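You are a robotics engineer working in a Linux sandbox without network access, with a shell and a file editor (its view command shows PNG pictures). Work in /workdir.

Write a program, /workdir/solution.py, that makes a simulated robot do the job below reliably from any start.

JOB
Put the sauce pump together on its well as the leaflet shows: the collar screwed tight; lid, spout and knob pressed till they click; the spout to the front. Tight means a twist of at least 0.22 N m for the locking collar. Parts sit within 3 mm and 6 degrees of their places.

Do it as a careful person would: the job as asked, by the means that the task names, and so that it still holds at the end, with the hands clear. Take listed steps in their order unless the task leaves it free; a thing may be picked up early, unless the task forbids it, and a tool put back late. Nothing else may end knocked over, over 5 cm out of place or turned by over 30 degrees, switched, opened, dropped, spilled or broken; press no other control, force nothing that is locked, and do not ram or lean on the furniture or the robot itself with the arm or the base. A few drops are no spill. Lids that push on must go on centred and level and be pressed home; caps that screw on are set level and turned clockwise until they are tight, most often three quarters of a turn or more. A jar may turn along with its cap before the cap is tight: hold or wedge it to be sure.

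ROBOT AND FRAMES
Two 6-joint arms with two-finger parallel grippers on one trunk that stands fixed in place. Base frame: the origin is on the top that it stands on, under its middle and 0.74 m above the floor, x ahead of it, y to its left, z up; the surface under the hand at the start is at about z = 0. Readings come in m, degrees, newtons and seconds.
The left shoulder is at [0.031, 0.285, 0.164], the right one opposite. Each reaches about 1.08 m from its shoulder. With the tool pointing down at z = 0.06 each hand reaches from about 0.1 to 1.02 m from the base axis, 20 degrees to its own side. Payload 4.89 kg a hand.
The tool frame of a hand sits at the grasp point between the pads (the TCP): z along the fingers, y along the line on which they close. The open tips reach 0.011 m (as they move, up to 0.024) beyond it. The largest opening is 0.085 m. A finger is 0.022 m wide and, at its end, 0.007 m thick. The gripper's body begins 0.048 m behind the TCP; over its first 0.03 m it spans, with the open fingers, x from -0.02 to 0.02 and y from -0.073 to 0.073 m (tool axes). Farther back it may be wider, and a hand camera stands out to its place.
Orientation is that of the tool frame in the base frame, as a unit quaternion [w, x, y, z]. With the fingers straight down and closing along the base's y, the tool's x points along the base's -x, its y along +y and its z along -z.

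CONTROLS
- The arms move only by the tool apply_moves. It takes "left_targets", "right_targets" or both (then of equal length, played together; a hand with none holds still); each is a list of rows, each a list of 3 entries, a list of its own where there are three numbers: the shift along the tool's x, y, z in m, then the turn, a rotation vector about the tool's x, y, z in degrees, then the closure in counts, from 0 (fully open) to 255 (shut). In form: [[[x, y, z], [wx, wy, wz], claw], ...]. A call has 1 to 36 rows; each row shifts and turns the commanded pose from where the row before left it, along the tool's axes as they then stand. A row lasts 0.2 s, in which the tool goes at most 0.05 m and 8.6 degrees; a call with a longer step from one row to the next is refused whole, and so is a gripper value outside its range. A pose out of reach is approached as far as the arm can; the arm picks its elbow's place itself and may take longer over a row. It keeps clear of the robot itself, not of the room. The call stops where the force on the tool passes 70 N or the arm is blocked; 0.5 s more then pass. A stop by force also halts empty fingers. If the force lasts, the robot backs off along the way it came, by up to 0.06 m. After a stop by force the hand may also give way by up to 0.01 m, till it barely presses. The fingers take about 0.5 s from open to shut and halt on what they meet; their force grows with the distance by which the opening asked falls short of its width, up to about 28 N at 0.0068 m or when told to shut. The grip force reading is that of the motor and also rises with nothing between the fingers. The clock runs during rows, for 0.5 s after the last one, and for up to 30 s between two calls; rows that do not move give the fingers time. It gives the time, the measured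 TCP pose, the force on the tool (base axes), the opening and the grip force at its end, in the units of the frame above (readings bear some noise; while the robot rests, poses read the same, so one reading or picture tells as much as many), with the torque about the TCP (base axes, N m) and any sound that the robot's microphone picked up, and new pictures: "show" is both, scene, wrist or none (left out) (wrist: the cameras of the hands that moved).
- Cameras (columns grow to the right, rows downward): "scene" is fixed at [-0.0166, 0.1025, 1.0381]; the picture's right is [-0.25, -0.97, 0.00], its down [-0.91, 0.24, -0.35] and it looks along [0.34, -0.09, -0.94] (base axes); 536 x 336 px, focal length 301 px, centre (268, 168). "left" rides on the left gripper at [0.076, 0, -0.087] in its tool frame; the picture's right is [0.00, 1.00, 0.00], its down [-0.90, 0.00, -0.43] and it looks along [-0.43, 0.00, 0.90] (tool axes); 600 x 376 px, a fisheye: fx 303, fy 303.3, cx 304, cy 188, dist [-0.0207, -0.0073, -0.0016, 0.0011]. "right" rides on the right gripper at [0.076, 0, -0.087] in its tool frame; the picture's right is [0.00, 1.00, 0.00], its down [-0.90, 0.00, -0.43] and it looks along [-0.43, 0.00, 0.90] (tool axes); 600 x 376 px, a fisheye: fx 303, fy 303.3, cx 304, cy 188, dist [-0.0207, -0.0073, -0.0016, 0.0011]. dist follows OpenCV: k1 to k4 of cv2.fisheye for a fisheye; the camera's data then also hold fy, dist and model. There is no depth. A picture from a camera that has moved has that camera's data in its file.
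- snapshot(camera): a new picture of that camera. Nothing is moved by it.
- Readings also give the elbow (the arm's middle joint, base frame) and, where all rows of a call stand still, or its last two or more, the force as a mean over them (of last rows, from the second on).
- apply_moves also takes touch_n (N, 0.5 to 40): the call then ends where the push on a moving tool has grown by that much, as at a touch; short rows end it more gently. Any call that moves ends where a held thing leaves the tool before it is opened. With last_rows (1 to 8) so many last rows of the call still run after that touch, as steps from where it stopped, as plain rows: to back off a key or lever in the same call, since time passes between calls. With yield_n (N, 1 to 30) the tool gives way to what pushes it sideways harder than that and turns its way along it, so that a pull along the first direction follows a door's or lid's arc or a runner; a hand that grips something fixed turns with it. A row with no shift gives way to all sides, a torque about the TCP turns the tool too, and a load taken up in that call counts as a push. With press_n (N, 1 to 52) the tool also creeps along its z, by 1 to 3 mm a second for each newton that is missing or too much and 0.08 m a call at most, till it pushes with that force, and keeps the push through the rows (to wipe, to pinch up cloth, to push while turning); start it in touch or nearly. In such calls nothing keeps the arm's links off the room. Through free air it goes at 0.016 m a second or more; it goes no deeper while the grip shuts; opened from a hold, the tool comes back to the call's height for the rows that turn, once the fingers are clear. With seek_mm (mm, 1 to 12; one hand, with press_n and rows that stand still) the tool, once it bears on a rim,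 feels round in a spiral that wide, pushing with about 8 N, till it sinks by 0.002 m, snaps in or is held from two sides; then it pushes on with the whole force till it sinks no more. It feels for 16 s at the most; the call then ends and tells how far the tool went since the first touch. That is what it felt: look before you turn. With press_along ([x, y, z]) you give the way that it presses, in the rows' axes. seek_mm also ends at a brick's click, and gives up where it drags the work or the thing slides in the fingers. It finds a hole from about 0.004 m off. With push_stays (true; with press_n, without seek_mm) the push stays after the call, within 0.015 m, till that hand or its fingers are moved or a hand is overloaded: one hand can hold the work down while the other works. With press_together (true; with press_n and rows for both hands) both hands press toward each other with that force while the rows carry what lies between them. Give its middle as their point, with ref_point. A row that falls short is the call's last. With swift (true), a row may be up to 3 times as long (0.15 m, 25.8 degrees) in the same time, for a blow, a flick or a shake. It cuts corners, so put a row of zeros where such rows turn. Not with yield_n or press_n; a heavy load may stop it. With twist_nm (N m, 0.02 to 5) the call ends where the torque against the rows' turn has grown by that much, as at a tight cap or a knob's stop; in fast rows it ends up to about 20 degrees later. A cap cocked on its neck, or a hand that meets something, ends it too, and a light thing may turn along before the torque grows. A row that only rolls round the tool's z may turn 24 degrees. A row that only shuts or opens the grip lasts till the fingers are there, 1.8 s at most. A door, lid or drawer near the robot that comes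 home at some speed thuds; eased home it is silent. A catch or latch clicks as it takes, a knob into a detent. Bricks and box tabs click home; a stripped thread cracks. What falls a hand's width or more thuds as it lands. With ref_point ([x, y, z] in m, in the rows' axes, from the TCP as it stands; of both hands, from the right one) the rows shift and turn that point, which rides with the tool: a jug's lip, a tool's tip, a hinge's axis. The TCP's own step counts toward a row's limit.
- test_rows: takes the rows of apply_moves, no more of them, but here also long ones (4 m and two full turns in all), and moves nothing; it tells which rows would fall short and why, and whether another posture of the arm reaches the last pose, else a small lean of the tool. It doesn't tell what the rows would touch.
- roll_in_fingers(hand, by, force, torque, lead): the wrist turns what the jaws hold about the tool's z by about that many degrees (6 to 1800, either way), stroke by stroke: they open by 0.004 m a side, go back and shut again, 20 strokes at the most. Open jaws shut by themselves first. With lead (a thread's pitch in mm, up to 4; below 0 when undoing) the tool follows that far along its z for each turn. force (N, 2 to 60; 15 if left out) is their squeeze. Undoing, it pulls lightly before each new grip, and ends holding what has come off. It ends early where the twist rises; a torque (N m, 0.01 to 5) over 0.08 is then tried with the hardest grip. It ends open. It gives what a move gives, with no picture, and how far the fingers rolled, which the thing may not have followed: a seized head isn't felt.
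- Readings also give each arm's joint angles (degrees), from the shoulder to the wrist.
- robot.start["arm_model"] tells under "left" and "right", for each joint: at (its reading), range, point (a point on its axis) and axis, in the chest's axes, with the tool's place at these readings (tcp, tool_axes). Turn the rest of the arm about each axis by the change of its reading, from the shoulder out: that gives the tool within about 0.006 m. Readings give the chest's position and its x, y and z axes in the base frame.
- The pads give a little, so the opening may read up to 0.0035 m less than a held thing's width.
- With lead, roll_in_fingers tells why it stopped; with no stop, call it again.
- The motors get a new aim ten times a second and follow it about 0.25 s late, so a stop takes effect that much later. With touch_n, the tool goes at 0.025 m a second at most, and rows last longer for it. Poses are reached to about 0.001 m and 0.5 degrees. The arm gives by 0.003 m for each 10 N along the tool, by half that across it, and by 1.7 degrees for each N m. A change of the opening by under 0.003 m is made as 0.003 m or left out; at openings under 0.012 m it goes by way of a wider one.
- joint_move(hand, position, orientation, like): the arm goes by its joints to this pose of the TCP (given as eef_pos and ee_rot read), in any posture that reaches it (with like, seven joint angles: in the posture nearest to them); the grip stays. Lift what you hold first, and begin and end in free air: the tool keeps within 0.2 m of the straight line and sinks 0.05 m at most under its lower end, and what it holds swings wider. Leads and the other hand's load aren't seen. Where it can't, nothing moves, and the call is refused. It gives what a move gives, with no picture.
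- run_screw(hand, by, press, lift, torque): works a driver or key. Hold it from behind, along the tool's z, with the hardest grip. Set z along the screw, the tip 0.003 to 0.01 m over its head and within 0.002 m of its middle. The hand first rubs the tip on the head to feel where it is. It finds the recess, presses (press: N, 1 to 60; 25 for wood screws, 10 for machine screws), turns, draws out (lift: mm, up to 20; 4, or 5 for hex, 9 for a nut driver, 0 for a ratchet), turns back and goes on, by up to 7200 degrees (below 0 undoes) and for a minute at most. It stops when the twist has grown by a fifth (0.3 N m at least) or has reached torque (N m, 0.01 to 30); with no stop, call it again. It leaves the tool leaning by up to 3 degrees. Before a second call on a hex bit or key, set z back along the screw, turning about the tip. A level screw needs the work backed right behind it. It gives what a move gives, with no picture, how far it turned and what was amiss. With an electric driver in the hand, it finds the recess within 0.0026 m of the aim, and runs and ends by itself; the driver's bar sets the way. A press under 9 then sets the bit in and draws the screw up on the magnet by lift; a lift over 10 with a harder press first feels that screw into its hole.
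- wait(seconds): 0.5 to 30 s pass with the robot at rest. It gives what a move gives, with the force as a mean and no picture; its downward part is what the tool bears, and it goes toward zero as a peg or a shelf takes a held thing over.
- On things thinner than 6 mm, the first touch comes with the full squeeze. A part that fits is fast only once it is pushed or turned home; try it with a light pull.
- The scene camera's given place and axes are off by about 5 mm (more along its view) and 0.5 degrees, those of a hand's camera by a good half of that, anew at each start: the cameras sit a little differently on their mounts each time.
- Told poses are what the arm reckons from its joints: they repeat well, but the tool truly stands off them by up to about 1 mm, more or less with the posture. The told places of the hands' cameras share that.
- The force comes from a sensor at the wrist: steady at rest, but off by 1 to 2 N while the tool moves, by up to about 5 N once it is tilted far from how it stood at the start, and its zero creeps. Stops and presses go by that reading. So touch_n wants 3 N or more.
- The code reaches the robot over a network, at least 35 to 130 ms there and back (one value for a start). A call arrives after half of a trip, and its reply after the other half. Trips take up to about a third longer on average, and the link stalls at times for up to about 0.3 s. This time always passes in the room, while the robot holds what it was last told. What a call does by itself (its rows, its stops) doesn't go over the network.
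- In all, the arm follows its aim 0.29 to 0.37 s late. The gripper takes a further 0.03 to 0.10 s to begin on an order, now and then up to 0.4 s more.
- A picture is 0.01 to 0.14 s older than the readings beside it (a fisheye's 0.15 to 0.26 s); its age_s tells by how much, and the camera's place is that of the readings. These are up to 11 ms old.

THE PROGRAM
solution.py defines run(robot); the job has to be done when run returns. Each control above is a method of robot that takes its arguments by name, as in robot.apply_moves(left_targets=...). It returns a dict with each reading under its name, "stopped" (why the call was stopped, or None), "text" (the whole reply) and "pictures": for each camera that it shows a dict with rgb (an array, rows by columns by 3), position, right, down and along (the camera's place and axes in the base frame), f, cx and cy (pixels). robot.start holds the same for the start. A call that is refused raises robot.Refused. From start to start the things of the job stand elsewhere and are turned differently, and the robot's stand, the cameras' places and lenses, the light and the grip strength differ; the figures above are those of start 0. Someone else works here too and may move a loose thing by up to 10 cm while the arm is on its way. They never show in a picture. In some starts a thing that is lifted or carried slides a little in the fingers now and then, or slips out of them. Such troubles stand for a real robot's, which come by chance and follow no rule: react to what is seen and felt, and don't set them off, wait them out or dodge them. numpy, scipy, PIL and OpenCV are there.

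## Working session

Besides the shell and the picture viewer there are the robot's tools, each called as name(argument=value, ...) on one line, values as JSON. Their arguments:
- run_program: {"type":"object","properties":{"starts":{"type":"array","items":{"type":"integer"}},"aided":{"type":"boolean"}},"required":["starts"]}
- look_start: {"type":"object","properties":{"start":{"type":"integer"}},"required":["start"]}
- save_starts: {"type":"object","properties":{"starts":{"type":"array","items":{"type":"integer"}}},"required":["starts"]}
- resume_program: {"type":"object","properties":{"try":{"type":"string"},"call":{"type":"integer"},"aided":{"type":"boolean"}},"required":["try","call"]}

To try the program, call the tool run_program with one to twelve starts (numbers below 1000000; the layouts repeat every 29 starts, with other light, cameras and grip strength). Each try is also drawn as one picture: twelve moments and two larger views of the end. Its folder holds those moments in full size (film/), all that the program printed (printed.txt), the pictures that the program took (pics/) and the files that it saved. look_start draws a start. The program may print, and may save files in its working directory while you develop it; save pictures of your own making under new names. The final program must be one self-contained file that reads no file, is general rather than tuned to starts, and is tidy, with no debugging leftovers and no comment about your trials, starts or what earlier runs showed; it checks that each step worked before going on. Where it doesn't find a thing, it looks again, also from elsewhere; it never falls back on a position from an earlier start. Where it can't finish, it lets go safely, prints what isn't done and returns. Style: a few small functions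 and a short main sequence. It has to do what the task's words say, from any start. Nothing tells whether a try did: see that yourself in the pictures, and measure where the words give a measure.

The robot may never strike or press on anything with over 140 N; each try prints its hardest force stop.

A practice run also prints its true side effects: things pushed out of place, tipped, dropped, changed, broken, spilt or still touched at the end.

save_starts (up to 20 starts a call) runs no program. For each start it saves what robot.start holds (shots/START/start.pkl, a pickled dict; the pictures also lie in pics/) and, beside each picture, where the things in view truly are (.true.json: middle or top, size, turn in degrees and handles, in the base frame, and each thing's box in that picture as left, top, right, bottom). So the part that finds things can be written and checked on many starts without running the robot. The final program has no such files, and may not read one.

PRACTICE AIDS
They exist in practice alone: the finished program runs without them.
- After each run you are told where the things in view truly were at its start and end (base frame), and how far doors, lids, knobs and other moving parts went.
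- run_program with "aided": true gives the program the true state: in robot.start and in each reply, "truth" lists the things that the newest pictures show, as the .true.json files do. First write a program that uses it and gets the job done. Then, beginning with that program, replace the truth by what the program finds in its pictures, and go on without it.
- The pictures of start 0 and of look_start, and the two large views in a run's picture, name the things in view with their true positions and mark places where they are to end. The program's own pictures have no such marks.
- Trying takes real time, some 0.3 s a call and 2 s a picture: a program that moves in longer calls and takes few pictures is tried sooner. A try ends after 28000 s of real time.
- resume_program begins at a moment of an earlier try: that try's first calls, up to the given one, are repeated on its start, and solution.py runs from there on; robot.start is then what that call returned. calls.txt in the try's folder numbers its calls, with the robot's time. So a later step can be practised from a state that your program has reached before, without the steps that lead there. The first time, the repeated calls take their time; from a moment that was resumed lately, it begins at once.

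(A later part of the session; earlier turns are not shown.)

```bash
cd /workdir; python3 -c "
import json,pickle,numpy as np,glob
T={}
for s in range(40):
    t={}
    for f in glob.glob(f'shots/{s}/pics/*.true.json'):
        for o in json.load(open(f))['things']: t[o['name']]=o
    T[s]=t
names=sorted({n for t in T.values() for n in t})
for n in names:
    print(n)
    for s in range(31):
        o=T[s].get(n)
        if o: print('  ',s,o['centre'],o['size'],o['yaw'],o['tilt'],o['foot_top_z'],{k:v for k,v in o.items() if k not in('name','centre','size','yaw','tilt','foot_top_z','box')} or '')
"
```

```text
drying board
   1 [0.253, -0.11, 0.011] [0.25, 0.07, 0.022] -90.0 0 [0.0, 0.022] 
   3 [0.253, -0.01, 0.011] [0.25, 0.07, 0.022] -90.0 0 [0.0, 0.022] 
   4 [0.253, -0.31, 0.011] [0.25, 0.07, 0.022] -90.0 0 [0.0, 0.022] 
   6 [0.178, -0.016, 0.011] [0.25, 0.07, 0.022] -73.0 0 [0.0, 0.022] 
   7 [0.272, 0.493, 0.012] [0.24, 0.07, 0.024] -91.0 0 [0.0, 0.024] 
   8 [0.253, -0.11, 0.011] [0.25, 0.07, 0.022] -90.0 0 [0.0, 0.022] 
   9 [0.253, -0.11, 0.011] [0.25, 0.07, 0.022] -90.0 0 [0.0, 0.022] 
   10 [0.203, -0.16, 0.011] [0.25, 0.07, 0.022] -90.0 0 [0.0, 0.022] 
   12 [0.278, 0.2, 0.012] [0.24, 0.07, 0.024] -90.0 0 [0.0, 0.024] 
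   17 [0.253, -0.11, 0.011] [0.25, 0.07, 0.022] -90.0 0 [0.0, 0.022] 
   18 [0.253, -0.21, 0.011] [0.25, 0.07, 0.022] -90.0 0 [0.0, 0.022] 
   20 [0.253, -0.01, 0.011] [0.25, 0.07, 0.022] -90.0 0 [0.0, 0.022] 
   23 [0.371, 0.052, 0.012] [0.24, 0.07, 0.024] -90.0 0 [0.0, 0.024] 
   24 [0.262, 0.372, 0.012] [0.24, 0.07, 0.024] -95.0 0 [0.0, 0.024] 
   25 [0.253, -0.11, 0.011] [0.25, 0.07, 0.022] -90.0 0 [0.0, 0.022] 
   26 [0.253, -0.11, 0.011] [0.25, 0.07, 0.022] -90.0 0 [0.0, 0.022] 
   27 [0.301, 0.439, 0.012] [0.24, 0.07, 0.024] -88.0 0 [0.0, 0.024] 
   28 [0.253, -0.31, 0.011] [0.25, 0.07, 0.022] -90.0 0 [0.0, 0.022] 
   29 [0.184, 0.236, 0.012] [0.24, 0.07, 0.024] -58.0 0 [0.0, 0.024] 
   30 [0.253, -0.11, 0.011] [0.25, 0.07, 0.022] -90.0 0 [0.0, 0.022] 
leaflet
   0 [0.604, -0.02, 0.133] [0.42, 0.193, 0.265] -88.0 0 [0.0, 0.265] 
   1 [0.56, 0.219, 0.133] [0.42, 0.193, 0.265] -94.0 0 [0.0, 0.265] 
   2 [0.6, 0.065, 0.133] [0.42, 0.193, 0.265] -89.0 0 [0.0, 0.265] 
   3 [0.605, 0.29, 0.133] [0.42, 0.193, 0.265] -90.0 0 [0.0, 0.265] 
   4 [0.621, -0.097, 0.133] [0.42, 0.193, 0.265] -91.0 0 [0.0, 0.265] 
   5 [0.542, 0.072, 0.133] [0.42, 0.193, 0.265] -96.0 0 [0.0, 0.265] 
   6 [0.554, 0.228, 0.133] [0.42, 0.193, 0.265] -89.0 0 [0.0, 0.265] 
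   7 [0.602, 0.147, 0.133] [0.42, 0.193, 0.265] -90.0 0 [0.0, 0.265] 
   8 [0.599, 0.231, 0.133] [0.42, 0.193, 0.265] -86.0 0 [0.0, 0.265] 
   9 [0.606, 0.178, 0.133] [0.42, 0.193, 0.265] -92.0 0 [0.0, 0.265] 
   10 [0.526, 0.197, 0.133] [0.42, 0.193, 0.265] -101.0 0 [0.0, 0.265] 
   11 [0.535, 0.058, 0.133] [0.42, 0.193, 0.265] -89.0 0 [0.0, 0.265] 
   12 [0.612, -0.076, 0.133] [0.42, 0.193, 0.265] -94.0 0 [0.0, 0.265] 
   13 [0.604, -0.026, 0.133] [0.42, 0.193, 0.265] -92.0 0 [0.0, 0.265] 
   14 [0.602, -0.03, 0.133] [0.42, 0.193, 0.265] -86.0 0 [0.0, 0.265] 
   15 [0.624, 0.058, 0.133] [0.42, 0.193, 0.265] -90.0 0 [0.0, 0.265] 
   16 [0.548, -0.252, 0.133] [0.42, 0.193, 0.265] -90.0 0 [0.0, 0.265] 
   17 [0.579, 0.247, 0.133] [0.42, 0.193, 0.265] -92.0 0 [0.0, 0.265] 
   18 [0.608, -0.084, 0.133] [0.42, 0.193, 0.265] -86.0 0 [0.0, 0.265] 
   19 [0.61, 0.134, 0.133] [0.42, 0.193, 0.265] -92.0 0 [0.0, 0.265] 
   20 [0.589, 0.375, 0.133] [0.42, 0.193, 0.265] -96.0 0 [0.0, 0.265] 
   21 [0.608, 0.0, 0.133] [0.42, 0.193, 0.265] -87.0 0 [0.0, 0.265] 
   22 [0.609, 0.082, 0.133] [0.42, 0.193, 0.265] -88.0 0 [0.0, 0.265] 
   23 [0.573, -0.186, 0.133] [0.42, 0.193, 0.265] -90.0 0 [0.0, 0.265] 
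   24 [0.551, 0.183, 0.133] [0.42, 0.193, 0.265] -90.0 0 [0.0, 0.265] 
   25 [0.555, 0.227, 0.133] [0.42, 0.193, 0.265] -91.0 0 [0.0, 0.265] 
   26 [0.6, 0.177, 0.133] [0.42, 0.193, 0.265] -87.0 0 [0.0, 0.265] 
   27 [0.578, 0.216, 0.133] [0.42, 0.193, 0.265] -79.0 0 [0.0, 0.265] 
   28 [0.602, -0.049, 0.133] [0.42, 0.193, 0.265] -95.0 0 [0.0, 0.265] 
   29 [0.604, -0.02, 0.133] [0.42, 0.193, 0.265] -88.0 0 [0.0, 0.265] 
   30 [0.56, 0.219, 0.133] [0.42, 0.193, 0.265] -94.0 0 [0.0, 0.265] 
locking collar
   0 [0.164, 0.016, 0.013] [0.051, 0.051, 0.025] -168.0 0 [0.0, 0.025] 
   1 [0.134, 0.179, 0.013] [0.051, 0.051, 0.025] -29.0 0 [0.0, 0.025] 
   2 [0.423, -0.358, 0.013] [0.051, 0.051, 0.025] -21.0 0 [0.0, 0.025] 
   3 [0.381, -0.084, 0.013] [0.051, 0.051, 0.025] -146.0 0 [0.0, 0.025] 
   4 [0.422, 0.0, 0.013] [0.051, 0.051, 0.025] -65.0 0 [0.0, 0.025] 
   5 [0.335, 0.164, 0.013] [0.051, 0.051, 0.025] -3.0 0 [0.0, 0.025] 
   6 [0.18, 0.198, 0.013] [0.051, 0.051, 0.025] 135.0 0 [0.0, 0.025] 
   7 [0.395, 0.119, 0.013] [0.051, 0.051, 0.025] -94.0 0 [0.0, 0.025] 
   8 [0.341, -0.229, 0.013] [0.051, 0.051, 0.025] 169.0 0 [0.0, 0.025] 
   9 [0.436, 0.165, 0.013] [0.051, 0.051, 0.025] -133.0 0 [0.0, 0.025] 
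   10 [0.114, 0.086, 0.013] [0.051, 0.051, 0.025] 18.0 0 [0.0, 0.025] 
   11 [0.369, -0.047, 0.013] [0.051, 0.051, 0.025] -138.0 0 [0.0, 0.025] 
   12 [0.108, 0.031, 0.013] [0.051, 0.051, 0.025] 165.0 0 [0.0, 0.025] 
   13 [0.198, -0.084, 0.013] [0.051, 0.051, 0.025] 102.0 0 [0.0, 0.025] 
   14 [0.254, -0.072, 0.018] [0.051, 0.051, 0.025] 140.0 13 [-0.002, 0.038] 
   15 [0.306, -0.309, 0.013] [0.051, 0.051, 0.025] 152.0 0 [0.0, 0.025] 
   16 [0.118, -0.239, 0.013] [0.051, 0.051, 0.025] 93.0 0 [0.0, 0.025] 
   17 [0.342, -0.224, 0.013] [0.051, 0.051, 0.025] -71.0 0 [0.0, 0.025] 
   18 [0.166, -0.21, 0.013] [0.051, 0.051, 0.025] 82.0 0 [0.0, 0.025] 
   19 [0.433, 0.003, 0.013] [0.051, 0.051, 0.025] 32.0 0 [0.0, 0.025] 
   20 [0.404, -0.129, 0.013] [0.051, 0.051, 0.025] 150.0 0 [0.0, 0.025] 
   22 [0.166, -0.066, 0.013] [0.051, 0.051, 0.025] -57.0 0 [0.0, 0.025] 
   23 [0.428, -0.453, 0.013] [0.051, 0.051, 0.025] 140.0 0 [0.0, 0.025] 
   24 [0.149, 0.002, 0.017] [0.051, 0.051, 0.025] -168.0 10 [-0.001, 0.035] 
   25 [0.213, 0.064, 0.013] [0.051, 0.051, 0.025] 111.0 0 [0.0, 0.025] 
   26 [0.359, -0.143, 0.013] [0.051, 0.051, 0.025] -180.0 0 [0.0, 0.025] 
   27 [0.268, 0.02, 0.019] [0.051, 0.051, 0.025] -105.0 14 [0.0, 0.037] 
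   28 [0.528, -0.34, 0.013] [0.051, 0.051, 0.025] 143.0 0 [0.0, 0.025] 
   29 [0.164, 0.016, 0.013] [0.051, 0.051, 0.025] -168.0 0 [0.0, 0.025] 
   30 [0.134, 0.179, 0.013] [0.051, 0.051, 0.025] -29.0 0 [0.0, 0.025] 
portion ring
   0 [0.133, -0.072, 0.008] [0.025, 0.025, 0.015] -16.0 0 [0.0, 0.015] 
   1 [0.378, -0.244, 0.008] [0.025, 0.025, 0.015] 135.0 0 [0.0, 0.015] 
   2 [0.401, -0.083, 0.008] [0.025, 0.025, 0.015] 84.0 0 [0.0, 0.015] 
   3 [0.176, -0.032, 0.008] [0.025, 0.025, 0.015] -15.0 0 [0.0, 0.015] 
   4 [0.341, -0.384, 0.008] [0.025, 0.025, 0.015] 102.0 0 [0.0, 0.015] 
   5 [0.292, -0.091, 0.008] [0.025, 0.025, 0.015] 74.0 0 [0.0, 0.015] 
   6 [0.088, -0.045, 0.008] [0.025, 0.025, 0.015] -54.0 0 [0.0, 0.015] 
   7 [0.132, -0.216, 0.008] [0.025, 0.025, 0.015] 40.0 0 [0.0, 0.015] 
   8 [0.18, 0.018, 0.008] [0.025, 0.025, 0.015] -14.0 0 [0.0, 0.015] 
   9 [0.371, -0.17, 0.008] [0.025, 0.025, 0.015] -153.0 0 [0.0, 0.015] 
   10 [0.303, -0.05, 0.008] [0.025, 0.025, 0.015] 158.0 0 [0.0, 0.015] 
   11 [0.159, 0.036, 0.008] [0.025, 0.025, 0.015] -63.0 0 [0.0, 0.015] 
   12 [0.376, -0.401, 0.008] [0.025, 0.025, 0.015] 31.0 0 [0.0, 0.015] 
   13 [0.468, -0.35, 0.008] [0.025, 0.025, 0.015] 17.0 0 [0.0, 0.015] 
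   14 [0.45, -0.008, 0.008] [0.025, 0.025, 0.015] -2.0 0 [0.0, 0.015] 
   17 [0.184, 0.149, 0.008] [0.025, 0.025, 0.015] 86.0 0 [0.0, 0.015] 
   18 [0.084, -0.063, 0.008] [0.025, 0.025, 0.015] 111.0 0 [0.0, 0.015] 
   19 [0.053, -0.147, 0.008] [0.025, 0.025, 0.015] 18.0 0 [0.0, 0.015] 
   20 [0.173, 0.194, 0.008] [0.025, 0.025, 0.015] 147.0 0 [0.0, 0.015] 
   21 [0.294, -0.168, 0.013] [0.025, 0.025, 0.015] -102.0 30 [-0.001, 0.027] 
   22 [0.137, 0.019, 0.008] [0.025, 0.025, 0.015] -136.0 0 [0.0, 0.015] 
   23 [0.326, -0.434, 0.008] [0.025, 0.025, 0.015] 144.0 0 [0.0, 0.015] 
   24 [0.399, 0.027, 0.008] [0.025, 0.025, 0.015] -114.0 0 [0.0, 0.015] 
   25 [0.319, 0.149, 0.016] [0.025, 0.025, 0.015] -46.0 0 [0.008, 0.023] 
   26 [0.336, -0.278, 0.008] [0.025, 0.025, 0.015] -155.0 0 [0.0, 0.015] 
   27 [0.405, 0.236, 0.008] [0.025, 0.025, 0.015] 10.0 0 [0.0, 0.015] 
   28 [0.128, -0.114, 0.008] [0.025, 0.025, 0.015] -96.0 0 [0.0, 0.015] 
   29 [0.133, -0.072, 0.008] [0.025, 0.025, 0.015] -16.0 0 [0.0, 0.015] 
   30 [0.378, -0.244, 0.008] [0.025, 0.025, 0.015] 135.0 0 [0.0, 0.015] 
pump barrel
   0 [0.37, 0.299, 0.048] [0.041, 0.041, 0.095] 31.0 0 [0.0, 0.095] 
   1 [0.328, 0.409, 0.048] [0.041, 0.041, 0.095] -9.0 0 [0.0, 0.095] 
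   2 [0.346, 0.234, 0.048] [0.041, 0.041, 0.095] -63.0 0 [0.0, 0.095] 
   3 [0.143, 0.597, 0.048] [0.041, 0.041, 0.095] 98.0 0 [0.0, 0.095] 
   4 [0.345, 0.282, 0.048] [0.041, 0.041, 0.095] 33.0 0 [0.0, 0.095] 
   5 [0.364, 0.011, 0.048] [0.041, 0.041, 0.095] -156.0 0 [0.0, 0.095] 
   6 [0.368, 0.301, 0.048] [0.041, 0.041, 0.095] 94.0 0 [0.0, 0.095] 
   7 [0.374, 0.389, 0.048] [0.041, 0.041, 0.095] 148.0 0 [0.0, 0.095] 
   8 [0.388, 0.324, 0.048] [0.041, 0.041, 0.095] -14.0 0 [0.0, 0.095] 
   9 [0.243, 0.264, 0.048] [0.041, 0.041, 0.095] 148.0 0 [0.0, 0.095] 
   10 [0.314, 0.237, 0.048] [0.041, 0.041, 0.095] -143.0 0 [0.0, 0.095] 
   11 [0.412, 0.316, 0.048] [0.041, 0.041, 0.095] 60.0 0 [0.0, 0.095] 
   12 [0.449, 0.263, 0.048] [0.041, 0.041, 0.095] -93.0 0 [0.0, 0.095] 
   13 [0.111, 0.003, 0.048] [0.041, 0.041, 0.095] 27.0 0 [0.0, 0.095] 
   14 [0.084, 0.206, 0.048] [0.041, 0.041, 0.095] 106.0 0 [0.0, 0.095] 
   15 [0.428, 0.119, 0.048] [0.041, 0.041, 0.095] -32.0 0 [0.0, 0.095] 
   16 [0.006, -0.084, 0.048] [0.041, 0.041, 0.095] 180.0 0 [0.0, 0.095] 
   17 [0.382, 0.347, 0.048] [0.041, 0.041, 0.095] -130.0 0 [0.0, 0.095] 
   18 [0.352, 0.202, 0.048] [0.041, 0.041, 0.095] -118.0 0 [0.0, 0.095] 
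   19 [0.126, 0.046, 0.048] [0.041, 0.041, 0.095] -16.0 0 [0.0, 0.095] 
   20 [0.171, 0.26, 0.048] [0.041, 0.041, 0.095] 49.0 0 [0.0, 0.095] 
   21 [0.333, 0.165, 0.048] [0.041, 0.041, 0.095] -57.0 0 [0.0, 0.095] 
   22 [0.373, 0.323, 0.048] [0.041, 0.041, 0.095] 64.0 0 [0.0, 0.095] 
   23 [0.182, -0.213, 0.048] [0.041, 0.041, 0.095] 106.0 0 [0.0, 0.095] 
   24 [0.171, 0.25, 0.018] [0.041, 0.041, 0.095] 96.0 87 [-0.012, 0.049] 
   25 [0.342, 0.242, 0.048] [0.041, 0.041, 0.095] 162.0 0 [0.0, 0.095] 
   26 [0.186, 0.229, 0.048] [0.041, 0.041, 0.095] 24.0 0 [0.0, 0.095] 
   27 [0.188, 0.352, 0.048] [0.041, 0.041, 0.095] -49.0 0 [0.0, 0.095] 
   28 [0.1, -0.034, 0.048] [0.041, 0.041, 0.095] 67.0 0 [0.0, 0.095] 
   29 [0.37, 0.299, 0.048] [0.041, 0.041, 0.095] 31.0 0 [0.0, 0.095] 
   30 [0.328, 0.409, 0.048] [0.041, 0.041, 0.095] -9.0 0 [0.0, 0.095] 
pump knob
   0 [0.371, -0.424, 0.013] [0.038, 0.038, 0.026] 164.0 0 [0.0, 0.026] 
   1 [0.139, -0.173, 0.013] [0.038, 0.038, 0.026] -131.0 0 [0.0, 0.026] 
   2 [0.259, -0.111, 0.013] [0.038, 0.038, 0.026] -177.0 0 [0.0, 0.026] 
   3 [0.416, 0.15, 0.013] [0.038, 0.038, 0.026] -171.0 0 [0.0, 0.026] 
   4 [0.354, -0.464, 0.013] [0.038, 0.038, 0.026] -158.0 0 [0.0, 0.026] 
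   5 [0.091, 0.015, 0.013] [0.038, 0.038, 0.026] 21.0 0 [0.0, 0.026] 
   6 [0.116, 0.075, 0.021] [0.038, 0.038, 0.026] -166.0 0 [0.008, 0.034] 
   7 [0.308, 0.095, 0.013] [0.038, 0.038, 0.026] 26.0 0 [0.0, 0.026] 
   8 [0.112, -0.186, 0.013] [0.038, 0.038, 0.026] 64.0 0 [0.0, 0.026] 
   9 [0.209, -0.286, 0.013] [0.038, 0.038, 0.026] 169.0 0 [0.0, 0.026] 
   10 [0.154, -0.007, 0.013] [0.038, 0.038, 0.026] 99.0 0 [0.0, 0.026] 
   11 [0.084, -0.037, 0.013] [0.038, 0.038, 0.026] -107.0 0 [0.0, 0.026] 
   12 [0.432, -0.022, 0.013] [0.038, 0.038, 0.026] 103.0 0 [0.0, 0.026] 
   13 [0.358, -0.357, 0.013] [0.038, 0.038, 0.026] -18.0 0 [0.0, 0.026] 
   14 [0.07, -0.085, 0.013] [0.038, 0.038, 0.026] -25.0 0 [0.0, 0.026] 
   15 [0.442, 0.008, 0.013] [0.038, 0.038, 0.026] -123.0 0 [0.0, 0.026] 
   16 [0.139, -0.685, 0.013] [0.038, 0.038, 0.026] 37.0 0 [0.0, 0.026] 
   17 [0.429, 0.063, 0.013] [0.038, 0.038, 0.026] 121.0 0 [0.0, 0.026] 
   18 [0.375, -0.288, 0.013] [0.038, 0.038, 0.026] -73.0 0 [0.0, 0.026] 
   19 [0.187, -0.209, 0.019] [0.038, 0.038, 0.026] 76.0 96 [-0.008, 0.045] 
   20 [0.157, -0.121, 0.013] [0.038, 0.038, 0.026] -27.0 0 [0.0, 0.026] 
   21 [0.189, -0.09, 0.013] [0.038, 0.038, 0.026] -167.0 0 [0.0, 0.026] 
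   22 [0.442, -0.286, 0.013] [0.038, 0.038, 0.026] 63.0 0 [0.0, 0.026] 
   23 [0.264, -0.015, 0.013] [0.038, 0.038, 0.026] 14.0 0 [0.0, 0.026] 
   24 [0.037, -0.116, 0.013] [0.038, 0.038, 0.026] -143.0 0 [0.0, 0.026] 
   25 [0.05, -0.185, 0.013] [0.038, 0.038, 0.026] 117.0 0 [0.0, 0.026] 
   26 [0.227, 0.053, 0.013] [0.038, 0.038, 0.026] 52.0 0 [0.0, 0.026] 
   27 [0.156, -0.269, 0.013] [0.038, 0.038, 0.026] 110.0 0 [0.0, 0.026] 
   28 [0.184, -0.062, 0.013] [0.038, 0.038, 0.026] -160.0 0 [0.0, 0.026] 
   29 [0.371, -0.424, 0.013] [0.038, 0.038, 0.026] 164.0 0 [0.0, 0.026] 
   30 [0.139, -0.173, 0.013] [0.038, 0.038, 0.026] -131.0 0 [0.0, 0.026] 
pump plunger
   0 [0.136, 0.312, 0.061] [0.024, 0.024, 0.105] -58.0 0 [0.008, 0.113] 
   1 [0.221, 0.486, 0.061] [0.024, 0.024, 0.105] -88.0 0 [0.008, 0.113] 
   2 [0.251, 0.311, 0.061] [0.024, 0.024, 0.105] -119.0 0 [0.008, 0.113] 
   3 [0.231, 0.502, 0.061] [0.024, 0.024, 0.105] -110.0 0 [0.008, 0.113] 
   4 [0.245, 0.299, 0.061] [0.024, 0.024, 0.105] -84.0 0 [0.008, 0.113] 
   5 [0.318, 0.413, 0.061] [0.024, 0.024, 0.105] -115.0 0 [0.008, 0.113] 
   6 [0.244, 0.489, 0.061] [0.024, 0.024, 0.105] -111.0 0 [0.008, 0.113] 
   7 [0.273, 0.583, 0.061] [0.024, 0.024, 0.105] -91.0 0 [0.008, 0.113] 
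   8 [0.235, 0.458, 0.061] [0.024, 0.024, 0.105] -105.0 0 [0.008, 0.113] 
   9 [0.221, 0.523, 0.061] [0.024, 0.024, 0.105] -91.0 0 [0.008, 0.113] 
   10 [0.236, 0.481, 0.061] [0.024, 0.024, 0.105] -97.0 0 [0.008, 0.113] 
   11 [0.2, 0.37, 0.061] [0.024, 0.024, 0.105] -86.0 0 [0.008, 0.113] 
   12 [0.278, 0.29, 0.061] [0.024, 0.024, 0.105] -90.0 0 [0.008, 0.113] 
   13 [0.24, 0.317, 0.061] [0.024, 0.024, 0.105] -91.0 0 [0.008, 0.113] 
   14 [0.356, 0.358, 0.061] [0.024, 0.024, 0.105] -97.0 0 [0.008, 0.113] 
   15 [0.221, 0.419, 0.061] [0.024, 0.024, 0.105] -101.0 0 [0.008, 0.113] 
   16 [0.188, 0.134, 0.061] [0.024, 0.024, 0.105] -92.0 0 [0.008, 0.113] 
   17 [0.253, 0.454, 0.061] [0.024, 0.024, 0.105] -95.0 0 [0.008, 0.113] 
   18 [0.257, 0.408, 0.061] [0.024, 0.024, 0.105] -88.0 0 [0.008, 0.113] 
   19 [0.214, 0.321, 0.061] [0.024, 0.024, 0.105] -118.0 0 [0.008, 0.113] 
   20 [0.25, 0.608, 0.061] [0.024, 0.024, 0.105] -77.0 0 [0.008, 0.113] 
   21 [0.191, 0.324, 0.061] [0.024, 0.024, 0.105] -105.0 0 [0.008, 0.113] 
   22 [0.287, 0.392, 0.061] [0.024, 0.024, 0.105] -97.0 0 [0.008, 0.113] 
   23 [0.372, 0.142, 0.061] [0.024, 0.024, 0.105] -90.0 0 [0.008, 0.113] 
   24 [0.27, 0.462, 0.061] [0.024, 0.024, 0.105] -95.0 0 [0.008, 0.113] 
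   25 [0.336, 0.524, 0.061] [0.024, 0.024, 0.105] -100.0 0 [0.008, 0.113] 
   26 [0.37, 0.42, 0.061] [0.024, 0.024, 0.105] -70.0 0 [0.008, 0.113] 
   27 [0.297, 0.528, 0.061] [0.024, 0.024, 0.105] -88.0 0 [0.008, 0.113] 
   28 [0.326, 0.269, 0.061] [0.024, 0.024, 0.105] -103.0 0 [0.008, 0.113] 
   29 [0.136, 0.312, 0.061] [0.024, 0.024, 0.105] -58.0 0 [0.008, 0.113] 
   30 [0.221, 0.486, 0.061] [0.024, 0.024, 0.105] -88.0 0 [0.008, 0.113] 
pump spring
   0 [0.366, 0.1, 0.025] [0.022, 0.022, 0.05] -179.0 0 [0.0, 0.05] 
   1 [0.284, 0.433, 0.011] [0.022, 0.022, 0.05] -84.0 90 [-0.004, 0.027] 
   2 [0.145, 0.043, 0.025] [0.022, 0.022, 0.05] -172.0 0 [0.0, 0.05] 
   3 [0.337, 0.368, 0.025] [0.022, 0.022, 0.05] -159.0 0 [0.0, 0.05] 
   4 [0.107, -0.027, 0.025] [0.022, 0.022, 0.05] -179.0 0 [0.0, 0.05] 
   5 [0.143, 0.269, 0.025] [0.022, 0.022, 0.05] -164.0 0 [0.0, 0.05] 
   6 [0.419, 0.447, 0.025] [0.022, 0.022, 0.05] 118.0 0 [0.0, 0.05] 
   7 [0.194, 0.247, 0.025] [0.022, 0.022, 0.05] 159.0 0 [0.0, 0.05] 
   8 [0.429, 0.169, 0.025] [0.022, 0.022, 0.05] -112.0 0 [0.0, 0.05] 
   9 [0.288, 0.405, 0.011] [0.022, 0.022, 0.05] -178.0 90 [0.0, 0.022] 
   10 [0.115, 0.198, 0.025] [0.022, 0.022, 0.05] -92.0 0 [0.0, 0.05] 
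   11 [0.039, 0.24, 0.025] [0.022, 0.022, 0.05] 132.0 0 [0.0, 0.05] 
   12 [0.144, 0.254, 0.025] [0.022, 0.022, 0.05] 134.0 0 [0.0, 0.05] 
   13 [0.329, 0.096, 0.025] [0.022, 0.022, 0.05] 70.0 0 [0.0, 0.05] 
   14 [0.432, 0.194, 0.025] [0.022, 0.022, 0.05] -151.0 0 [0.0, 0.05] 
   15 [0.391, 0.185, 0.025] [0.022, 0.022, 0.05] 71.0 0 [0.0, 0.05] 
   16 [0.28, -0.065, 0.025] [0.022, 0.022, 0.05] 94.0 0 [0.0, 0.05] 
   17 [0.282, 0.525, 0.025] [0.022, 0.022, 0.05] 54.0 0 [0.0, 0.05] 
   18 [0.133, 0.045, 0.025] [0.022, 0.022, 0.05] -162.0 0 [0.0, 0.05] 
   19 [0.444, 0.167, 0.025] [0.022, 0.022, 0.05] -46.0 0 [0.0, 0.05] 
   20 [0.391, 0.359, 0.025] [0.022, 0.022, 0.05] -13.0 0 [0.0, 0.05] 
   21 [0.442, 0.173, 0.025] [0.022, 0.022, 0.05] 106.0 0 [0.0, 0.05] 
   22 [0.108, 0.266, 0.025] [0.022, 0.022, 0.05] 15.0 0 [0.0, 0.05] 
   23 [0.359, 0.237, 0.025] [0.022, 0.022, 0.05] -157.0 0 [0.0, 0.05] 
   24 [0.373, 0.299, 0.025] [0.022, 0.022, 0.05] -150.0 0 [0.0, 0.05] 
   25 [0.381, 0.42, 0.011] [0.022, 0.022, 0.05] -10.0 90 [0.0, 0.022] 
   26 [0.471, 0.321, 0.012] [0.022, 0.022, 0.05] -36.0 90 [-0.004, 0.027] 
   27 [0.154, 0.198, 0.025] [0.022, 0.022, 0.05] 80.0 0 [0.0, 0.05] 
   28 [0.249, 0.362, 0.025] [0.022, 0.022, 0.05] -150.0 0 [0.0, 0.05] 
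   29 [0.366, 0.1, 0.025] [0.022, 0.022, 0.05] -179.0 0 [0.0, 0.05] 
   30 [0.284, 0.433, 0.011] [0.022, 0.022, 0.05] -84.0 90 [-0.004, 0.027] 
spout head
   0 [0.329, -0.295, 0.01] [0.028, 0.113, 0.043] 76.0 90 [-0.01, 0.029] 
   1 [0.066, -0.214, 0.01] [0.028, 0.113, 0.043] -83.0 90 [-0.01, 0.029] 
   2 [0.078, -0.203, 0.01] [0.028, 0.113, 0.043] -106.0 90 [-0.01, 0.029] 
   3 [0.105, -0.155, 0.01] [0.028, 0.113, 0.043] 104.0 90 [-0.01, 0.029] 
   4 [0.142, -0.167, 0.01] [0.028, 0.113, 0.043] 54.0 90 [-0.01, 0.029] 
   5 [0.083, -0.205, 0.01] [0.028, 0.113, 0.043] 138.0 90 [-0.01, 0.029] 
   6 [0.25, -0.241, 0.01] [0.028, 0.113, 0.043] 10.0 90 [-0.01, 0.029] 
   7 [0.115, 0.037, 0.01] [0.028, 0.113, 0.043] 160.0 98 [-0.013, 0.034] 
   8 [0.205, 0.117, 0.01] [0.028, 0.113, 0.043] 72.0 90 [-0.01, 0.029] 
   9 [0.152, 0.16, 0.01] [0.028, 0.113, 0.043] 83.0 90 [-0.01, 0.029] 
   10 [0.101, -0.249, 0.01] [0.028, 0.113, 0.043] -94.0 90 [-0.01, 0.029] 
   11 [0.057, -0.219, 0.01] [0.028, 0.113, 0.043] 132.0 90 [-0.01, 0.029] 
   12 [0.383, -0.544, 0.01] [0.028, 0.113, 0.043] -65.0 90 [-0.01, 0.029] 
   13 [0.283, -0.454, 0.01] [0.028, 0.113, 0.043] 28.0 90 [-0.01, 0.029] 
   14 [0.385, -0.376, 0.01] [0.028, 0.113, 0.043] 131.0 90 [-0.01, 0.029] 
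   15 [0.443, -0.359, 0.01] [0.028, 0.113, 0.043] -162.0 90 [-0.01, 0.029] 
   16 [0.323, -0.602, 0.01] [0.028, 0.113, 0.043] -172.0 90 [-0.01, 0.029] 
   17 [0.091, -0.111, 0.01] [0.028, 0.113, 0.043] 118.0 90 [-0.01, 0.029] 
   18 [0.291, -0.37, 0.01] [0.028, 0.113, 0.043] -109.0 90 [-0.01, 0.029] 
   19 [0.362, -0.336, 0.01] [0.028, 0.113, 0.043] -58.0 90 [-0.01, 0.029] 
   20 [0.32, 0.208, 0.015] [0.028, 0.113, 0.043] 16.0 102 [-0.005, 0.035] 
   21 [0.303, -0.451, 0.01] [0.028, 0.113, 0.043] 136.0 90 [-0.01, 0.029] 
   22 [0.312, -0.335, 0.01] [0.028, 0.113, 0.043] 62.0 90 [-0.01, 0.029] 
   23 [0.156, -0.592, 0.01] [0.028, 0.113, 0.043] 92.0 90 [-0.01, 0.029] 
   24 [0.198, -0.247, 0.028] [0.028, 0.113, 0.043] -1.0 3 [0.004, 0.052] 
   25 [0.108, 0.053, 0.01] [0.028, 0.113, 0.043] 64.0 90 [-0.01, 0.029] 
   26 [0.174, -0.229, 0.01] [0.028, 0.113, 0.043] 60.0 90 [-0.01, 0.029] 
   27 [0.122, -0.145, 0.01] [0.028, 0.113, 0.043] -112.0 90 [-0.01, 0.029] 
   28 [0.322, -0.505, 0.01] [0.028, 0.113, 0.043] -172.0 90 [-0.01, 0.029] 
   29 [0.329, -0.295, 0.01] [0.028, 0.113, 0.043] 76.0 90 [-0.01, 0.029] 
   30 [0.066, -0.214, 0.01] [0.028, 0.113, 0.043] -83.0 90 [-0.01, 0.029] 
valve ball
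   1 [0.177, 0.08, 0.008] [0.016, 0.016, 0.016] -1.0 0 [0.0, 0.016] 
   3 [0.259, 0.665, 0.008] [0.016, 0.016, 0.016] -178.0 0 [0.0, 0.016] 
   5 [0.386, 0.102, 0.008] [0.016, 0.016, 0.016] -84.0 0 [0.0, 0.016] 
   6 [0.364, 0.07, 0.008] [0.016, 0.016, 0.016] -24.0 0 [0.0, 0.016] 
   7 [0.315, 0.228, 0.016] [0.016, 0.016, 0.016] -111.0 0 [0.008, 0.024] 
   8 [0.429, 0.252, 0.008] [0.016, 0.016, 0.016] -37.0 0 [0.0, 0.016] 
   9 [0.286, 0.556, 0.008] [0.016, 0.016, 0.016] -114.0 0 [0.0, 0.016] 
   10 [0.416, 0.178, 0.008] [0.016, 0.016, 0.016] -11.0 30 [-0.005, 0.021] 
   11 [0.339, 0.342, 0.008] [0.016, 0.016, 0.016] -39.0 0 [0.0, 0.016] 
   12 [0.317, -0.16, 0.008] [0.016, 0.016, 0.016] -58.0 0 [0.0, 0.016] 
   13 [0.397, -0.075, 0.008] [0.016, 0.016, 0.016] 0.0 95 [-0.001, 0.017] 
   14 [0.162, 0.088, 0.008] [0.016, 0.016, 0.016] -4.0 0 [0.0, 0.016] 
   15 [0.357, 0.381, 0.008] [0.016, 0.016, 0.016] 12.0 0 [0.0, 0.016] 
   16 [0.286, 0.102, 0.008] [0.016, 0.016, 0.016] 169.0 0 [0.0, 0.016] 
   17 [0.194, 0.305, 0.008] [0.016, 0.016, 0.016] -160.0 0 [0.0, 0.016] 
   18 [0.337, 0.442, 0.008] [0.016, 0.016, 0.016] 175.0 0 [0.0, 0.016] 
   19 [0.203, -0.049, 0.008] [0.016, 0.016, 0.016] -159.0 0 [0.0, 0.016] 
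   20 [0.172, 0.542, 0.008] [0.016, 0.016, 0.016] 169.0 0 [0.0, 0.016] 
   21 [0.449, -0.008, 0.008] [0.016, 0.016, 0.016] 97.0 0 [0.0, 0.016] 
   22 [0.32, 0.457, 0.008] [0.016, 0.016, 0.016] -102.0 0 [0.0, 0.016] 
   23 [0.394, -0.018, 0.016] [0.016, 0.016, 0.016] -47.0 0 [0.008, 0.024] 
   24 [0.156, 0.155, 0.008] [0.016, 0.016, 0.016] 99.0 0 [0.0, 0.016] 
   25 [0.357, 0.048, 0.008] [0.016, 0.016, 0.016] -51.0 0 [0.0, 0.016] 
   26 [0.169, 0.167, 0.008] [0.016, 0.016, 0.016] -87.0 0 [0.0, 0.016] 
   27 [0.194, 0.218, 0.008] [0.016, 0.016, 0.016] 69.0 0 [0.0, 0.016] 
   28 [0.294, 0.344, 0.008] [0.016, 0.016, 0.016] -41.0 0 [0.0, 0.016] 
   29 [0.269, -0.114, 0.008] [0.016, 0.016, 0.016] 93.0 0 [0.0, 0.016] 
   30 [0.177, 0.08, 0.008] [0.016, 0.016, 0.016] -1.0 0 [0.0, 0.016] 
well lid
   0 [0.394, -0.158, 0.017] [0.13, 0.13, 0.033] 53.0 0 [0.0, 0.033] 
   1 [0.429, -0.124, 0.017] [0.13, 0.13, 0.033] -81.0 0 [0.0, 0.033] 
   2 [0.404, -0.212, 0.017] [0.13, 0.13, 0.033] -93.0 0 [0.0, 0.033] 
   3 [0.397, 0.048, 0.017] [0.13, 0.13, 0.033] -90.0 0 [0.0, 0.033] 
   4 [0.439, -0.271, 0.017] [0.13, 0.13, 0.033] -91.0 0 [0.0, 0.033] 
   5 [0.356, -0.29, 0.017] [0.13, 0.13, 0.033] 160.0 0 [0.0, 0.033] 
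   6 [0.435, -0.109, 0.017] [0.13, 0.13, 0.033] -14.0 0 [0.0, 0.033] 
   7 [0.375, -0.08, 0.017] [0.13, 0.13, 0.033] -137.0 0 [0.0, 0.033] 
   8 [0.379, -0.015, 0.017] [0.13, 0.13, 0.033] -89.0 0 [0.0, 0.033] 
   9 [0.404, -0.06, 0.017] [0.13, 0.13, 0.033] -4.0 0 [0.0, 0.033] 
   10 [0.384, -0.164, 0.017] [0.13, 0.13, 0.033] -167.0 0 [0.0, 0.033] 
   11 [0.341, -0.358, 0.017] [0.13, 0.13, 0.033] -28.0 0 [0.0, 0.033] 
   12 [0.372, -0.269, 0.017] [0.13, 0.13, 0.033] -91.0 0 [0.0, 0.033] 
   13 [0.394, -0.225, 0.017] [0.13, 0.13, 0.033] 149.0 0 [0.0, 0.033] 
   14 [0.392, -0.184, 0.017] [0.13, 0.13, 0.033] 75.0 0 [0.0, 0.033] 
   15 [0.343, -0.116, 0.017] [0.13, 0.13, 0.033] 92.0 0 [0.0, 0.033] 
   16 [0.34, -0.415, 0.017] [0.13, 0.13, 0.033] 171.0 0 [0.0, 0.033] 
   17 [0.419, -0.06, 0.017] [0.13, 0.13, 0.033] -92.0 0 [0.0, 0.033] 
   18 [0.392, -0.11, 0.017] [0.13, 0.13, 0.033] -80.0 0 [0.0, 0.033] 
   19 [0.468, -0.179, 0.017] [0.13, 0.13, 0.033] 91.0 0 [0.0, 0.033] 
   20 [0.474, 0.014, 0.017] [0.13, 0.13, 0.033] 130.0 0 [0.0, 0.033] 
   21 [0.407, -0.255, 0.017] [0.13, 0.13, 0.033] -77.0 0 [0.0, 0.033] 
   22 [0.401, -0.112, 0.017] [0.13, 0.13, 0.033] 6.0 0 [0.0, 0.033] 
   23 [0.375, -0.288, 0.017] [0.13, 0.13, 0.033] 93.0 0 [0.0, 0.033] 
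   24 [0.409, -0.152, 0.017] [0.13, 0.13, 0.033] 11.0 0 [0.0, 0.033] 
   25 [0.425, -0.145, 0.017] [0.13, 0.13, 0.033] -121.0 0 [0.0, 0.033] 
   26 [0.392, 0.007, 0.017] [0.13, 0.13, 0.033] -170.0 0 [0.0, 0.033] 
   27 [0.409, -0.167, 0.017] [0.13, 0.13, 0.033] -125.0 0 [0.0, 0.033] 
   28 [0.387, -0.239, 0.017] [0.13, 0.13, 0.033] -83.0 0 [0.0, 0.033] 
   29 [0.394, -0.158, 0.017] [0.13, 0.13, 0.033] 53.0 0 [0.0, 0.033] 
   30 [0.429, -0.124, 0.017] [0.13, 0.13, 0.033] -81.0 0 [0.0, 0.033] 
```

```bash
cd /workdir; python3 -c "
import pickle,numpy as np
for s in range(40):
    d=pickle.load(open(f'shots/{s}/start.pkl','rb'))
    p=d['pictures']['scene']
    print(s,d['left_eef_pos'],d['right_eef_pos'],d['chest position'],p['position'],p['along'],p['f'],d['pictures']['left']['f'],d['pictures']['left']['cx'],d['pictures']['left']['cy'],d['left_ee_rot'])
"; python3 -c "
import importlib.metadata as m
print([(d.metadata['Name'],d.version) for d in m.distributions()])"
```

```text
0 [0.5305, 0.1822, 0.3647] [0.6537, -0.2821, 0.2721] [0.0, -0.0, 0.1638] [-0.0166  0.1025  1.0381] [ 0.3386 -0.0888 -0.9367] 301.3 303.0 304.0 188.0 [0.0, 0.0, 1.0, 0.0]
1 [0.5378, 0.5673, 0.2917] [0.3867, 0.037, 0.3721] [0.0002, 0.0001, 0.1638] [-0.0997  0.0124  0.8365] [ 0.3996  0.0815 -0.9131] 211.3 303.0 304.0 188.0 [0.0, 0.0, 1.0, 0.0]
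2 [0.5441, 0.1359, 0.2977] [0.6006, -0.3617, 0.2861] [-0.0, 0.0, 0.1639] [ 0.0599 -0.0505  1.121 ] [ 1.850e-01  7.000e-04 -9.827e-01] 330.5 303.0 304.0 188.0 [0.0, 0.002, 1.0, 0.004]
3 [0.3081, 0.7802, 0.287] [0.4684, 0.0786, 0.3697] [0.0, -0.0001, 0.1638] [-0.0982  0.0242  0.8424] [ 0.4407  0.1725 -0.8809] 215.9 303.0 304.0 188.0 [0.0, 0.0, 1.0, 0.0]
4 [0.6273, 0.0148, 0.2959] [0.4829, -0.4683, 0.3246] [-0.0001, 0.0, 0.1641] [ 0.0791 -0.9247  0.5309] [ 0.2094  0.8661 -0.4538] 397.5 303.0 304.0 188.0 [0.0, 0.0, 1.0, 0.0]
5 [0.5532, 0.448, 0.3519] [0.5494, -0.1143, 0.3508] [0.0001, -0.0001, 0.164] [-0.1008 -0.0023  0.8364] [ 0.3874 -0.0148 -0.9218] 260.5 303.0 304.0 188.0 [0.0, 0.0, 1.0, 0.0]
6 [0.384, 0.5213, 0.3541] [0.3884, 0.0078, 0.3798] [-0.0, 0.0, 0.164] [-0.1836 -0.1465  1.4099] [ 0.3072  0.1778 -0.9349] 429.1 303.0 304.0 188.0 [-0.001, 0.0, 1.0, -0.001]
7 [0.4272, 0.5797, 0.3852] [0.3838, 0.0593, 0.3593] [-0.0001, 0.0002, 0.164] [-0.0637 -0.9934  0.706 ] [ 0.2179  0.8677 -0.4467] 461.6 303.0 304.0 188.0 [0.0, 0.0, 1.0, 0.0]
8 [0.5896, 0.3267, 0.3217] [0.5492, -0.1149, 0.3337] [-0.0, 0.0, 0.1641] [ 0.0291 -0.1003  1.0149] [ 0.3292  0.1981 -0.9232] 322.4 303.0 304.0 188.0 [0.0, 0.0, 1.0, 0.0]
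9 [0.4659, 0.3137, 0.3837] [0.5583, -0.0545, 0.2926] [0.0001, 0.0001, 0.164] [-0.0968  0.1511  1.0471] [ 0.4454 -0.022  -0.8951] 461.6 303.0 304.0 188.0 [0.0, -0.002, 1.0, -0.001]
10 [0.5571, 0.5333, 0.2971] [0.4745, 0.0218, 0.2924] [-0.0001, -0.0002, 0.164] [-0.1082 -0.063   1.1322] [ 0.396   0.1434 -0.907 ] 372.8 303.0 304.0 188.0 [0.0, 0.001, 1.0, -0.001]
11 [0.4594, 0.4613, 0.3679] [0.5609, -0.0092, 0.317] [0.0, 0.0, 0.1641] [-0.1597 -0.1799  1.1344] [ 0.3238  0.3134 -0.8927] 325.0 303.0 304.0 188.0 [0.001, -0.001, 1.0, 0.0]
12 [0.4875, 0.2769, 0.3224] [0.5422, -0.1444, 0.3413] [0.0, 0.0001, 0.1639] [ 0.0381 -0.0152  1.1632] [ 0.1628 -0.0628 -0.9847] 292.2 303.0 304.0 188.0 [0.002, 0.003, 1.0, -0.002]
13 [0.5599, -0.0331, 0.3197] [0.5638, -0.4774, 0.3491] [0.0001, -0.0001, 0.164] [-0.0077 -0.235   1.16  ] [ 0.289   0.064  -0.9552] 332.2 303.0 304.0 188.0 [0.0, 0.001, 1.0, 0.0]
14 [0.6066, 0.4376, 0.3744] [0.6531, -0.282, 0.2717] [-0.0001, 0.0001, 0.1639] [ 0.0447 -0.2517  1.1905] [ 0.1927  0.3645 -0.911 ] 314.8 303.0 304.0 188.0 [0.0, 0.0, 1.0, 0.0]
15 [0.5386, 0.1558, 0.358] [0.5182, -0.2143, 0.2858] [0.0, -0.0, 0.164] [-0.0078 -0.9167  0.495 ] [ 0.2357  0.9011 -0.3641] 447.4 303.0 304.0 188.0 [0.0, 0.0, 1.0, 0.0]
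16 [0.5589, -0.0523, 0.322] [0.3096, -0.7818, 0.3539] [0.0, -0.0, 0.1641] [ 0.0098 -0.0098  1.0986] [ 0.1866 -0.3185 -0.9294] 273.5 303.0 304.0 188.0 [0.0, -0.001, 1.0, 0.0]
17 [0.3156, 0.778, 0.2943] [0.3853, 0.0463, 0.3581] [0.0001, 0.0, 0.164] [-0.1033  0.0159  0.8361] [ 0.3683  0.103  -0.924 ] 235.2 303.0 304.0 188.0 [0.0, 0.0, 1.0, 0.0]
18 [0.5342, 0.1713, 0.3798] [0.5265, -0.3185, 0.2927] [0.0001, 0.0001, 0.1641] [-0.2114  0.2413  1.4168] [ 0.353  -0.215  -0.9106] 461.6 303.0 304.0 188.0 [0.0, 0.0, 1.0, 0.0]
19 [0.5315, 0.1799, 0.3366] [0.5753, -0.3254, 0.3665] [0.0001, -0.0001, 0.1639] [0.0129 0.2765 1.0961] [ 0.2588 -0.3893 -0.884 ] 365.3 303.0 304.0 188.0 [0.0, 0.0, 1.0, 0.0]
20 [0.2215, 0.3181, 0.3843] [0.5606, 0.0244, 0.3149] [0.0, -0.0002, 0.1641] [-0.2124 -0.1471  0.9122] [ 0.4915  0.3338 -0.8044] 406.6 303.0 304.0 188.0 [0.0, -0.001, 1.0, -0.001]
21 [0.591, 0.2175, 0.3155] [0.6134, -0.328, 0.2879] [0.0, 0.0, 0.1639] [ 0.0512 -0.956   0.4436] [ 0.2236  0.9075 -0.3557] 407.6 303.0 304.0 188.0 [0.0, 0.0, 1.0, 0.0]
22 [0.655, 0.4381, 0.2853] [0.5415, -0.1474, 0.3764] [0.0, 0.0, 0.164] [ 0.0237 -0.2944  1.1397] [ 0.1786  0.3987 -0.8995] 338.7 303.0 304.0 188.0 [-0.001, 0.0, 1.0, 0.0]
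23 [0.3865, -0.0405, 0.383] [0.3107, -0.7833, 0.3756] [0.0001, -0.0001, 0.164] [-0.1014 -0.0318  0.8428] [ 0.4204 -0.2278 -0.8783] 247.5 303.0 304.0 188.0 [0.001, 0.0, 1.0, 0.0]
24 [0.419, 0.5206, 0.3248] [0.561, -0.0012, 0.3164] [0.0001, 0.0, 0.164] [-3.0000e-04 -3.1700e-02  1.0903e+00] [ 0.2623  0.2021 -0.9436] 336.5 303.0 304.0 188.0 [0.0, 0.001, 1.0, 0.0]
25 [0.4418, 0.486, 0.312] [0.4673, 0.0854, 0.2984] [-0.0003, 0.0001, 0.164] [-0.015   0.1752  1.1201] [ 0.2527 -0.0079 -0.9675] 461.6 303.0 304.0 188.0 [0.0, 0.0, 1.0, 0.0]
26 [0.5631, 0.3414, 0.3093] [0.4677, -0.0797, 0.3786] [-0.0, -0.0, 0.1639] [-0.0233 -0.1513  1.004 ] [ 0.3634  0.2753 -0.89  ] 357.3 303.0 304.0 188.0 [-0.002, 0.0, 1.0, 0.002]
27 [0.2973, 0.3705, 0.369] [0.56, -0.0349, 0.342] [0.0001, 0.0001, 0.164] [0.0613 0.0563 1.1274] [ 0.2229  0.0395 -0.974 ] 412.3 303.0 304.0 188.0 [0.001, 0.0, 1.0, 0.0]
28 [0.5356, 0.167, 0.3281] [0.5223, -0.3677, 0.3336] [0.0001, -0.0002, 0.1641] [-1.5958 -2.1915  0.6637] [ 0.643   0.7444 -0.18  ] 461.6 303.0 304.0 188.0 [0.001, 0.0, 1.0, 0.0]
29 [0.5203, 0.2113, 0.2892] [0.6532, -0.2817, 0.2888] [0.0002, -0.0, 0.1639] [-0.0956 -0.0018  0.8407] [ 0.4498 -0.0124 -0.893 ] 211.5 303.0 304.0 188.0 [0.001, -0.001, 1.0, 0.0]
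30 [0.4205, 0.443, 0.3325] [0.3846, 0.0528, 0.38] [-0.0001, 0.0001, 0.1639] [-0.0228  0.0675  1.0939] [ 0.2413  0.0293 -0.97  ] 386.0 303.0 304.0 188.0 [0.0, 0.0, 1.0, 0.0]
31 [0.4576, 0.1272, 0.3796] [0.5958, -0.4469, 0.2838] [0.0002, -0.0, 0.1639] [-0.1292  0.0541  1.0965] [ 0.4759 -0.0865 -0.8752] 461.6 303.0 304.0 188.0 [0.0, 0.0, 1.0, 0.001]
32 [0.2929, 0.768, 0.2861] [0.3859, 0.0429, 0.3591] [-0.0002, 0.0001, 0.1639] [-0.1107  0.0308  0.8355] [ 0.3165  0.1972 -0.9279] 244.2 303.0 304.0 188.0 [0.0, 0.0, 1.0, 0.001]
33 [0.5608, 0.0194, 0.3129] [0.4378, -0.4476, 0.3595] [0.0, 0.0001, 0.1641] [ 0.078  -0.16    1.1076] [ 0.1856  0.0689 -0.9802] 331.2 303.0 304.0 188.0 [0.0, 0.0, 1.0, 0.0]
34 [0.6023, 0.3965, 0.3051] [0.6138, -0.1372, 0.2898] [-0.0, 0.0001, 0.1639] [-0.0927  0.0027  0.8436] [ 0.4872  0.0197 -0.8731] 219.9 303.0 304.0 188.0 [0.0, 0.0, 1.0, 0.0]
35 [0.3422, 0.485, 0.2923] [0.3831, 0.0635, 0.3359] [0.0001, 0.0, 0.1639] [-0.0212 -0.726   0.5503] [ 0.234   0.8599 -0.4537] 419.8 303.0 304.0 188.0 [0.0, 0.0, 1.0, 0.0]
36 [0.4138, 0.4679, 0.3027] [0.3842, 0.0566, 0.3156] [-0.0, -0.0002, 0.164] [-0.1097 -1.0097  0.6375] [ 0.2681  0.8938 -0.3594] 461.6 303.0 304.0 188.0 [0.0, 0.0, 1.0, 0.0]
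37 [0.6343, 0.3568, 0.3312] [0.6091, -0.1963, 0.311] [-0.0001, 0.0001, 0.164] [-0.038   0.0419  1.0483] [ 0.4191 -0.0153 -0.9078] 419.2 303.0 304.0 188.0 [0.0, 0.0, 1.0, 0.0]
38 [0.5307, 0.4026, 0.3245] [0.4643, -0.1009, 0.3819] [-0.0001, 0.0001, 0.1642] [-0.0053 -0.3842  0.9219] [ 0.3064  0.5586 -0.7707] 410.5 303.0 304.0 188.0 [0.0, 0.0, 1.0, 0.0]
39 [0.4656, 0.4271, 0.3644] [0.3884, -0.0157, 0.3721] [0.0, -0.0001, 0.1639] [-0.0747  0.099   1.0956] [ 0.2826  0.0038 -0.9592] 365.8 303.0 304.0 188.0 [0.001, 0.0, 1.0, 0.0]
[('opencv-python-headless', '4.12.0.88'), ('PyOpenGL', '3.1.10'), ('scipy', '1.16.1'), ('pillow', '12.3.0'), ('fsspec', '2024.12.0'), ('numpy', '2.3.5'), ('absl-py', '2.2.2'), ('glfw', '2.10.0'), ('mujoco', '3.10.0'), ('etils', '1.12.0'), ('typing_extensions', '4.15.0'), ('importlib_resources', '6.4.4'), ('zipp', '3.21.0')]
```

```bash
cd /workdir; mkdir -p dev; cat > dev/lib0.py <<'EOF'
import numpy as np, cv2, pickle, os
from scipy.spatial.transform import Rotation as Rot
np.set_printoptions(precision=4, suppress=True, linewidth=160)
DOWN=np.array([[-1.,0,0],[0,1,0],[0,0,-1]])
def Rz(d): return Rot.from_euler('z',d,degrees=True).as_matrix()
def Ry(d): return Rot.from_euler('y',d,degrees=True).as_matrix()
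def Rx(d): return Rot.from_euler('x',d,degrees=True).as_matrix()
def down(yaw=0): return Rz(yaw)@DOWN
def q2R(q): return Rot.from_quat([q[1],q[2],q[3],q[0]]).as_matrix()
def R2q(R):
    x,y,z,w=Rot.from_matrix(R).as_quat(); return [w,x,y,z]
class Bot:
    def __init__(s,robot):
        s.r=robot; s.last=dict(robot.start); s.claw={'left':0,'right':0}; s.n=0
    def upd(s,o):
        s.last.update(o); return o
    def pose(s,h): return np.array(s.last[h+'_eef_pos']),q2R(s.last[h+'_ee_rot'])
    def rows(s,h,p,R,step=0.045,turn=8.0,p0=None,R0=None):
        if p0 is None: p0,R0=s.pose(h)
        p=np.array(p,float)
        rv=Rot.from_matrix(R0.T@R).as_rotvec(degrees=True)
        n=int(max(1,np.ceil(np.linalg.norm(p-p0)/step),np.ceil(np.linalg.norm(rv)/turn)))
        out=[];Rc=R0
        for i in range(n):
            out.append([(Rc.T@(p-p0)/n).tolist(),(rv/n).tolist(),s.claw[h]])
            Rc=Rc@Rot.from_rotvec(rv/n,degrees=True).as_matrix()
        return out
    def go(s,h,p,R=None,step=0.045,turn=8.0,**k):
        if R is None: R=s.pose(h)[1]
        rows=s.rows(h,p,R,step,turn)
        for i in range(0,len(rows),36):
            o=s.upd(s.r.apply_moves(**{h+'_targets':rows[i:i+36]},**k))
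            if o['stopped']: print('stopped',o['stopped']); break
        pp,RR=s.pose(h)
        e=np.linalg.norm(pp-p)
        if e>0.003 and not o['stopped']: print('short',h,p,pp,o['text'][:300])
        return o
    def grip(s,h,c):
        s.claw[h]=int(c)
        return s.upd(s.r.apply_moves(**{h+'_targets':[[[0,0,0],[0,0,0],int(c)]]}))
    def snap(s,h,name=None,wait=True):
        o=s.r.snapshot(camera=h)
        pic=o['pictures'][h]
        s.n+=1
        name=name or f'v{s.n:03d}'
        d=dict(pic); d['state']={k:v for k,v in s.last.items() if k not in('pictures',)}; d['truth']=o.get('truth'); d['hand']=h
        pickle.dump(d,open(name+'.pkl','wb'))
        return pic
def cam_to_tcp(campos,R): return np.array(campos)-R@np.array([0.076,0,-0.087])
def truth(robot):
    return {t['name']:t for t in robot.start.get('truth',[])}
EOF
cat > solution.py <<'EOF'
import sys, os
print(os.getcwd(), __file__ if '__file__' in globals() else None)
sys.path.insert(0,'/workdir/dev')
from lib0 import *
def run(robot):
    print([m for m in dir(robot) if not m.startswith('_')])
    b=Bot(robot)
    print(robot.start.get('truth'))
    # leaflet
    h='right'
    R=down(0)@Ry(-20)
    along=R@np.array([-.43,0,.9])
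    print(along)
    b.go('left',[0.4,0.45,0.35],down(0))
    for z,x in((0.19,0.63),(0.085,0.555)):
        for y in(-0.12,0.08):
            c=np.array([x,y,z])-along*0.19
            o=b.go(h,cam_to_tcp(c,R)+[0,0,0.0],R)
            b.snap(h)
    print(o['text'])
EOF
```

```text
(no output)
```

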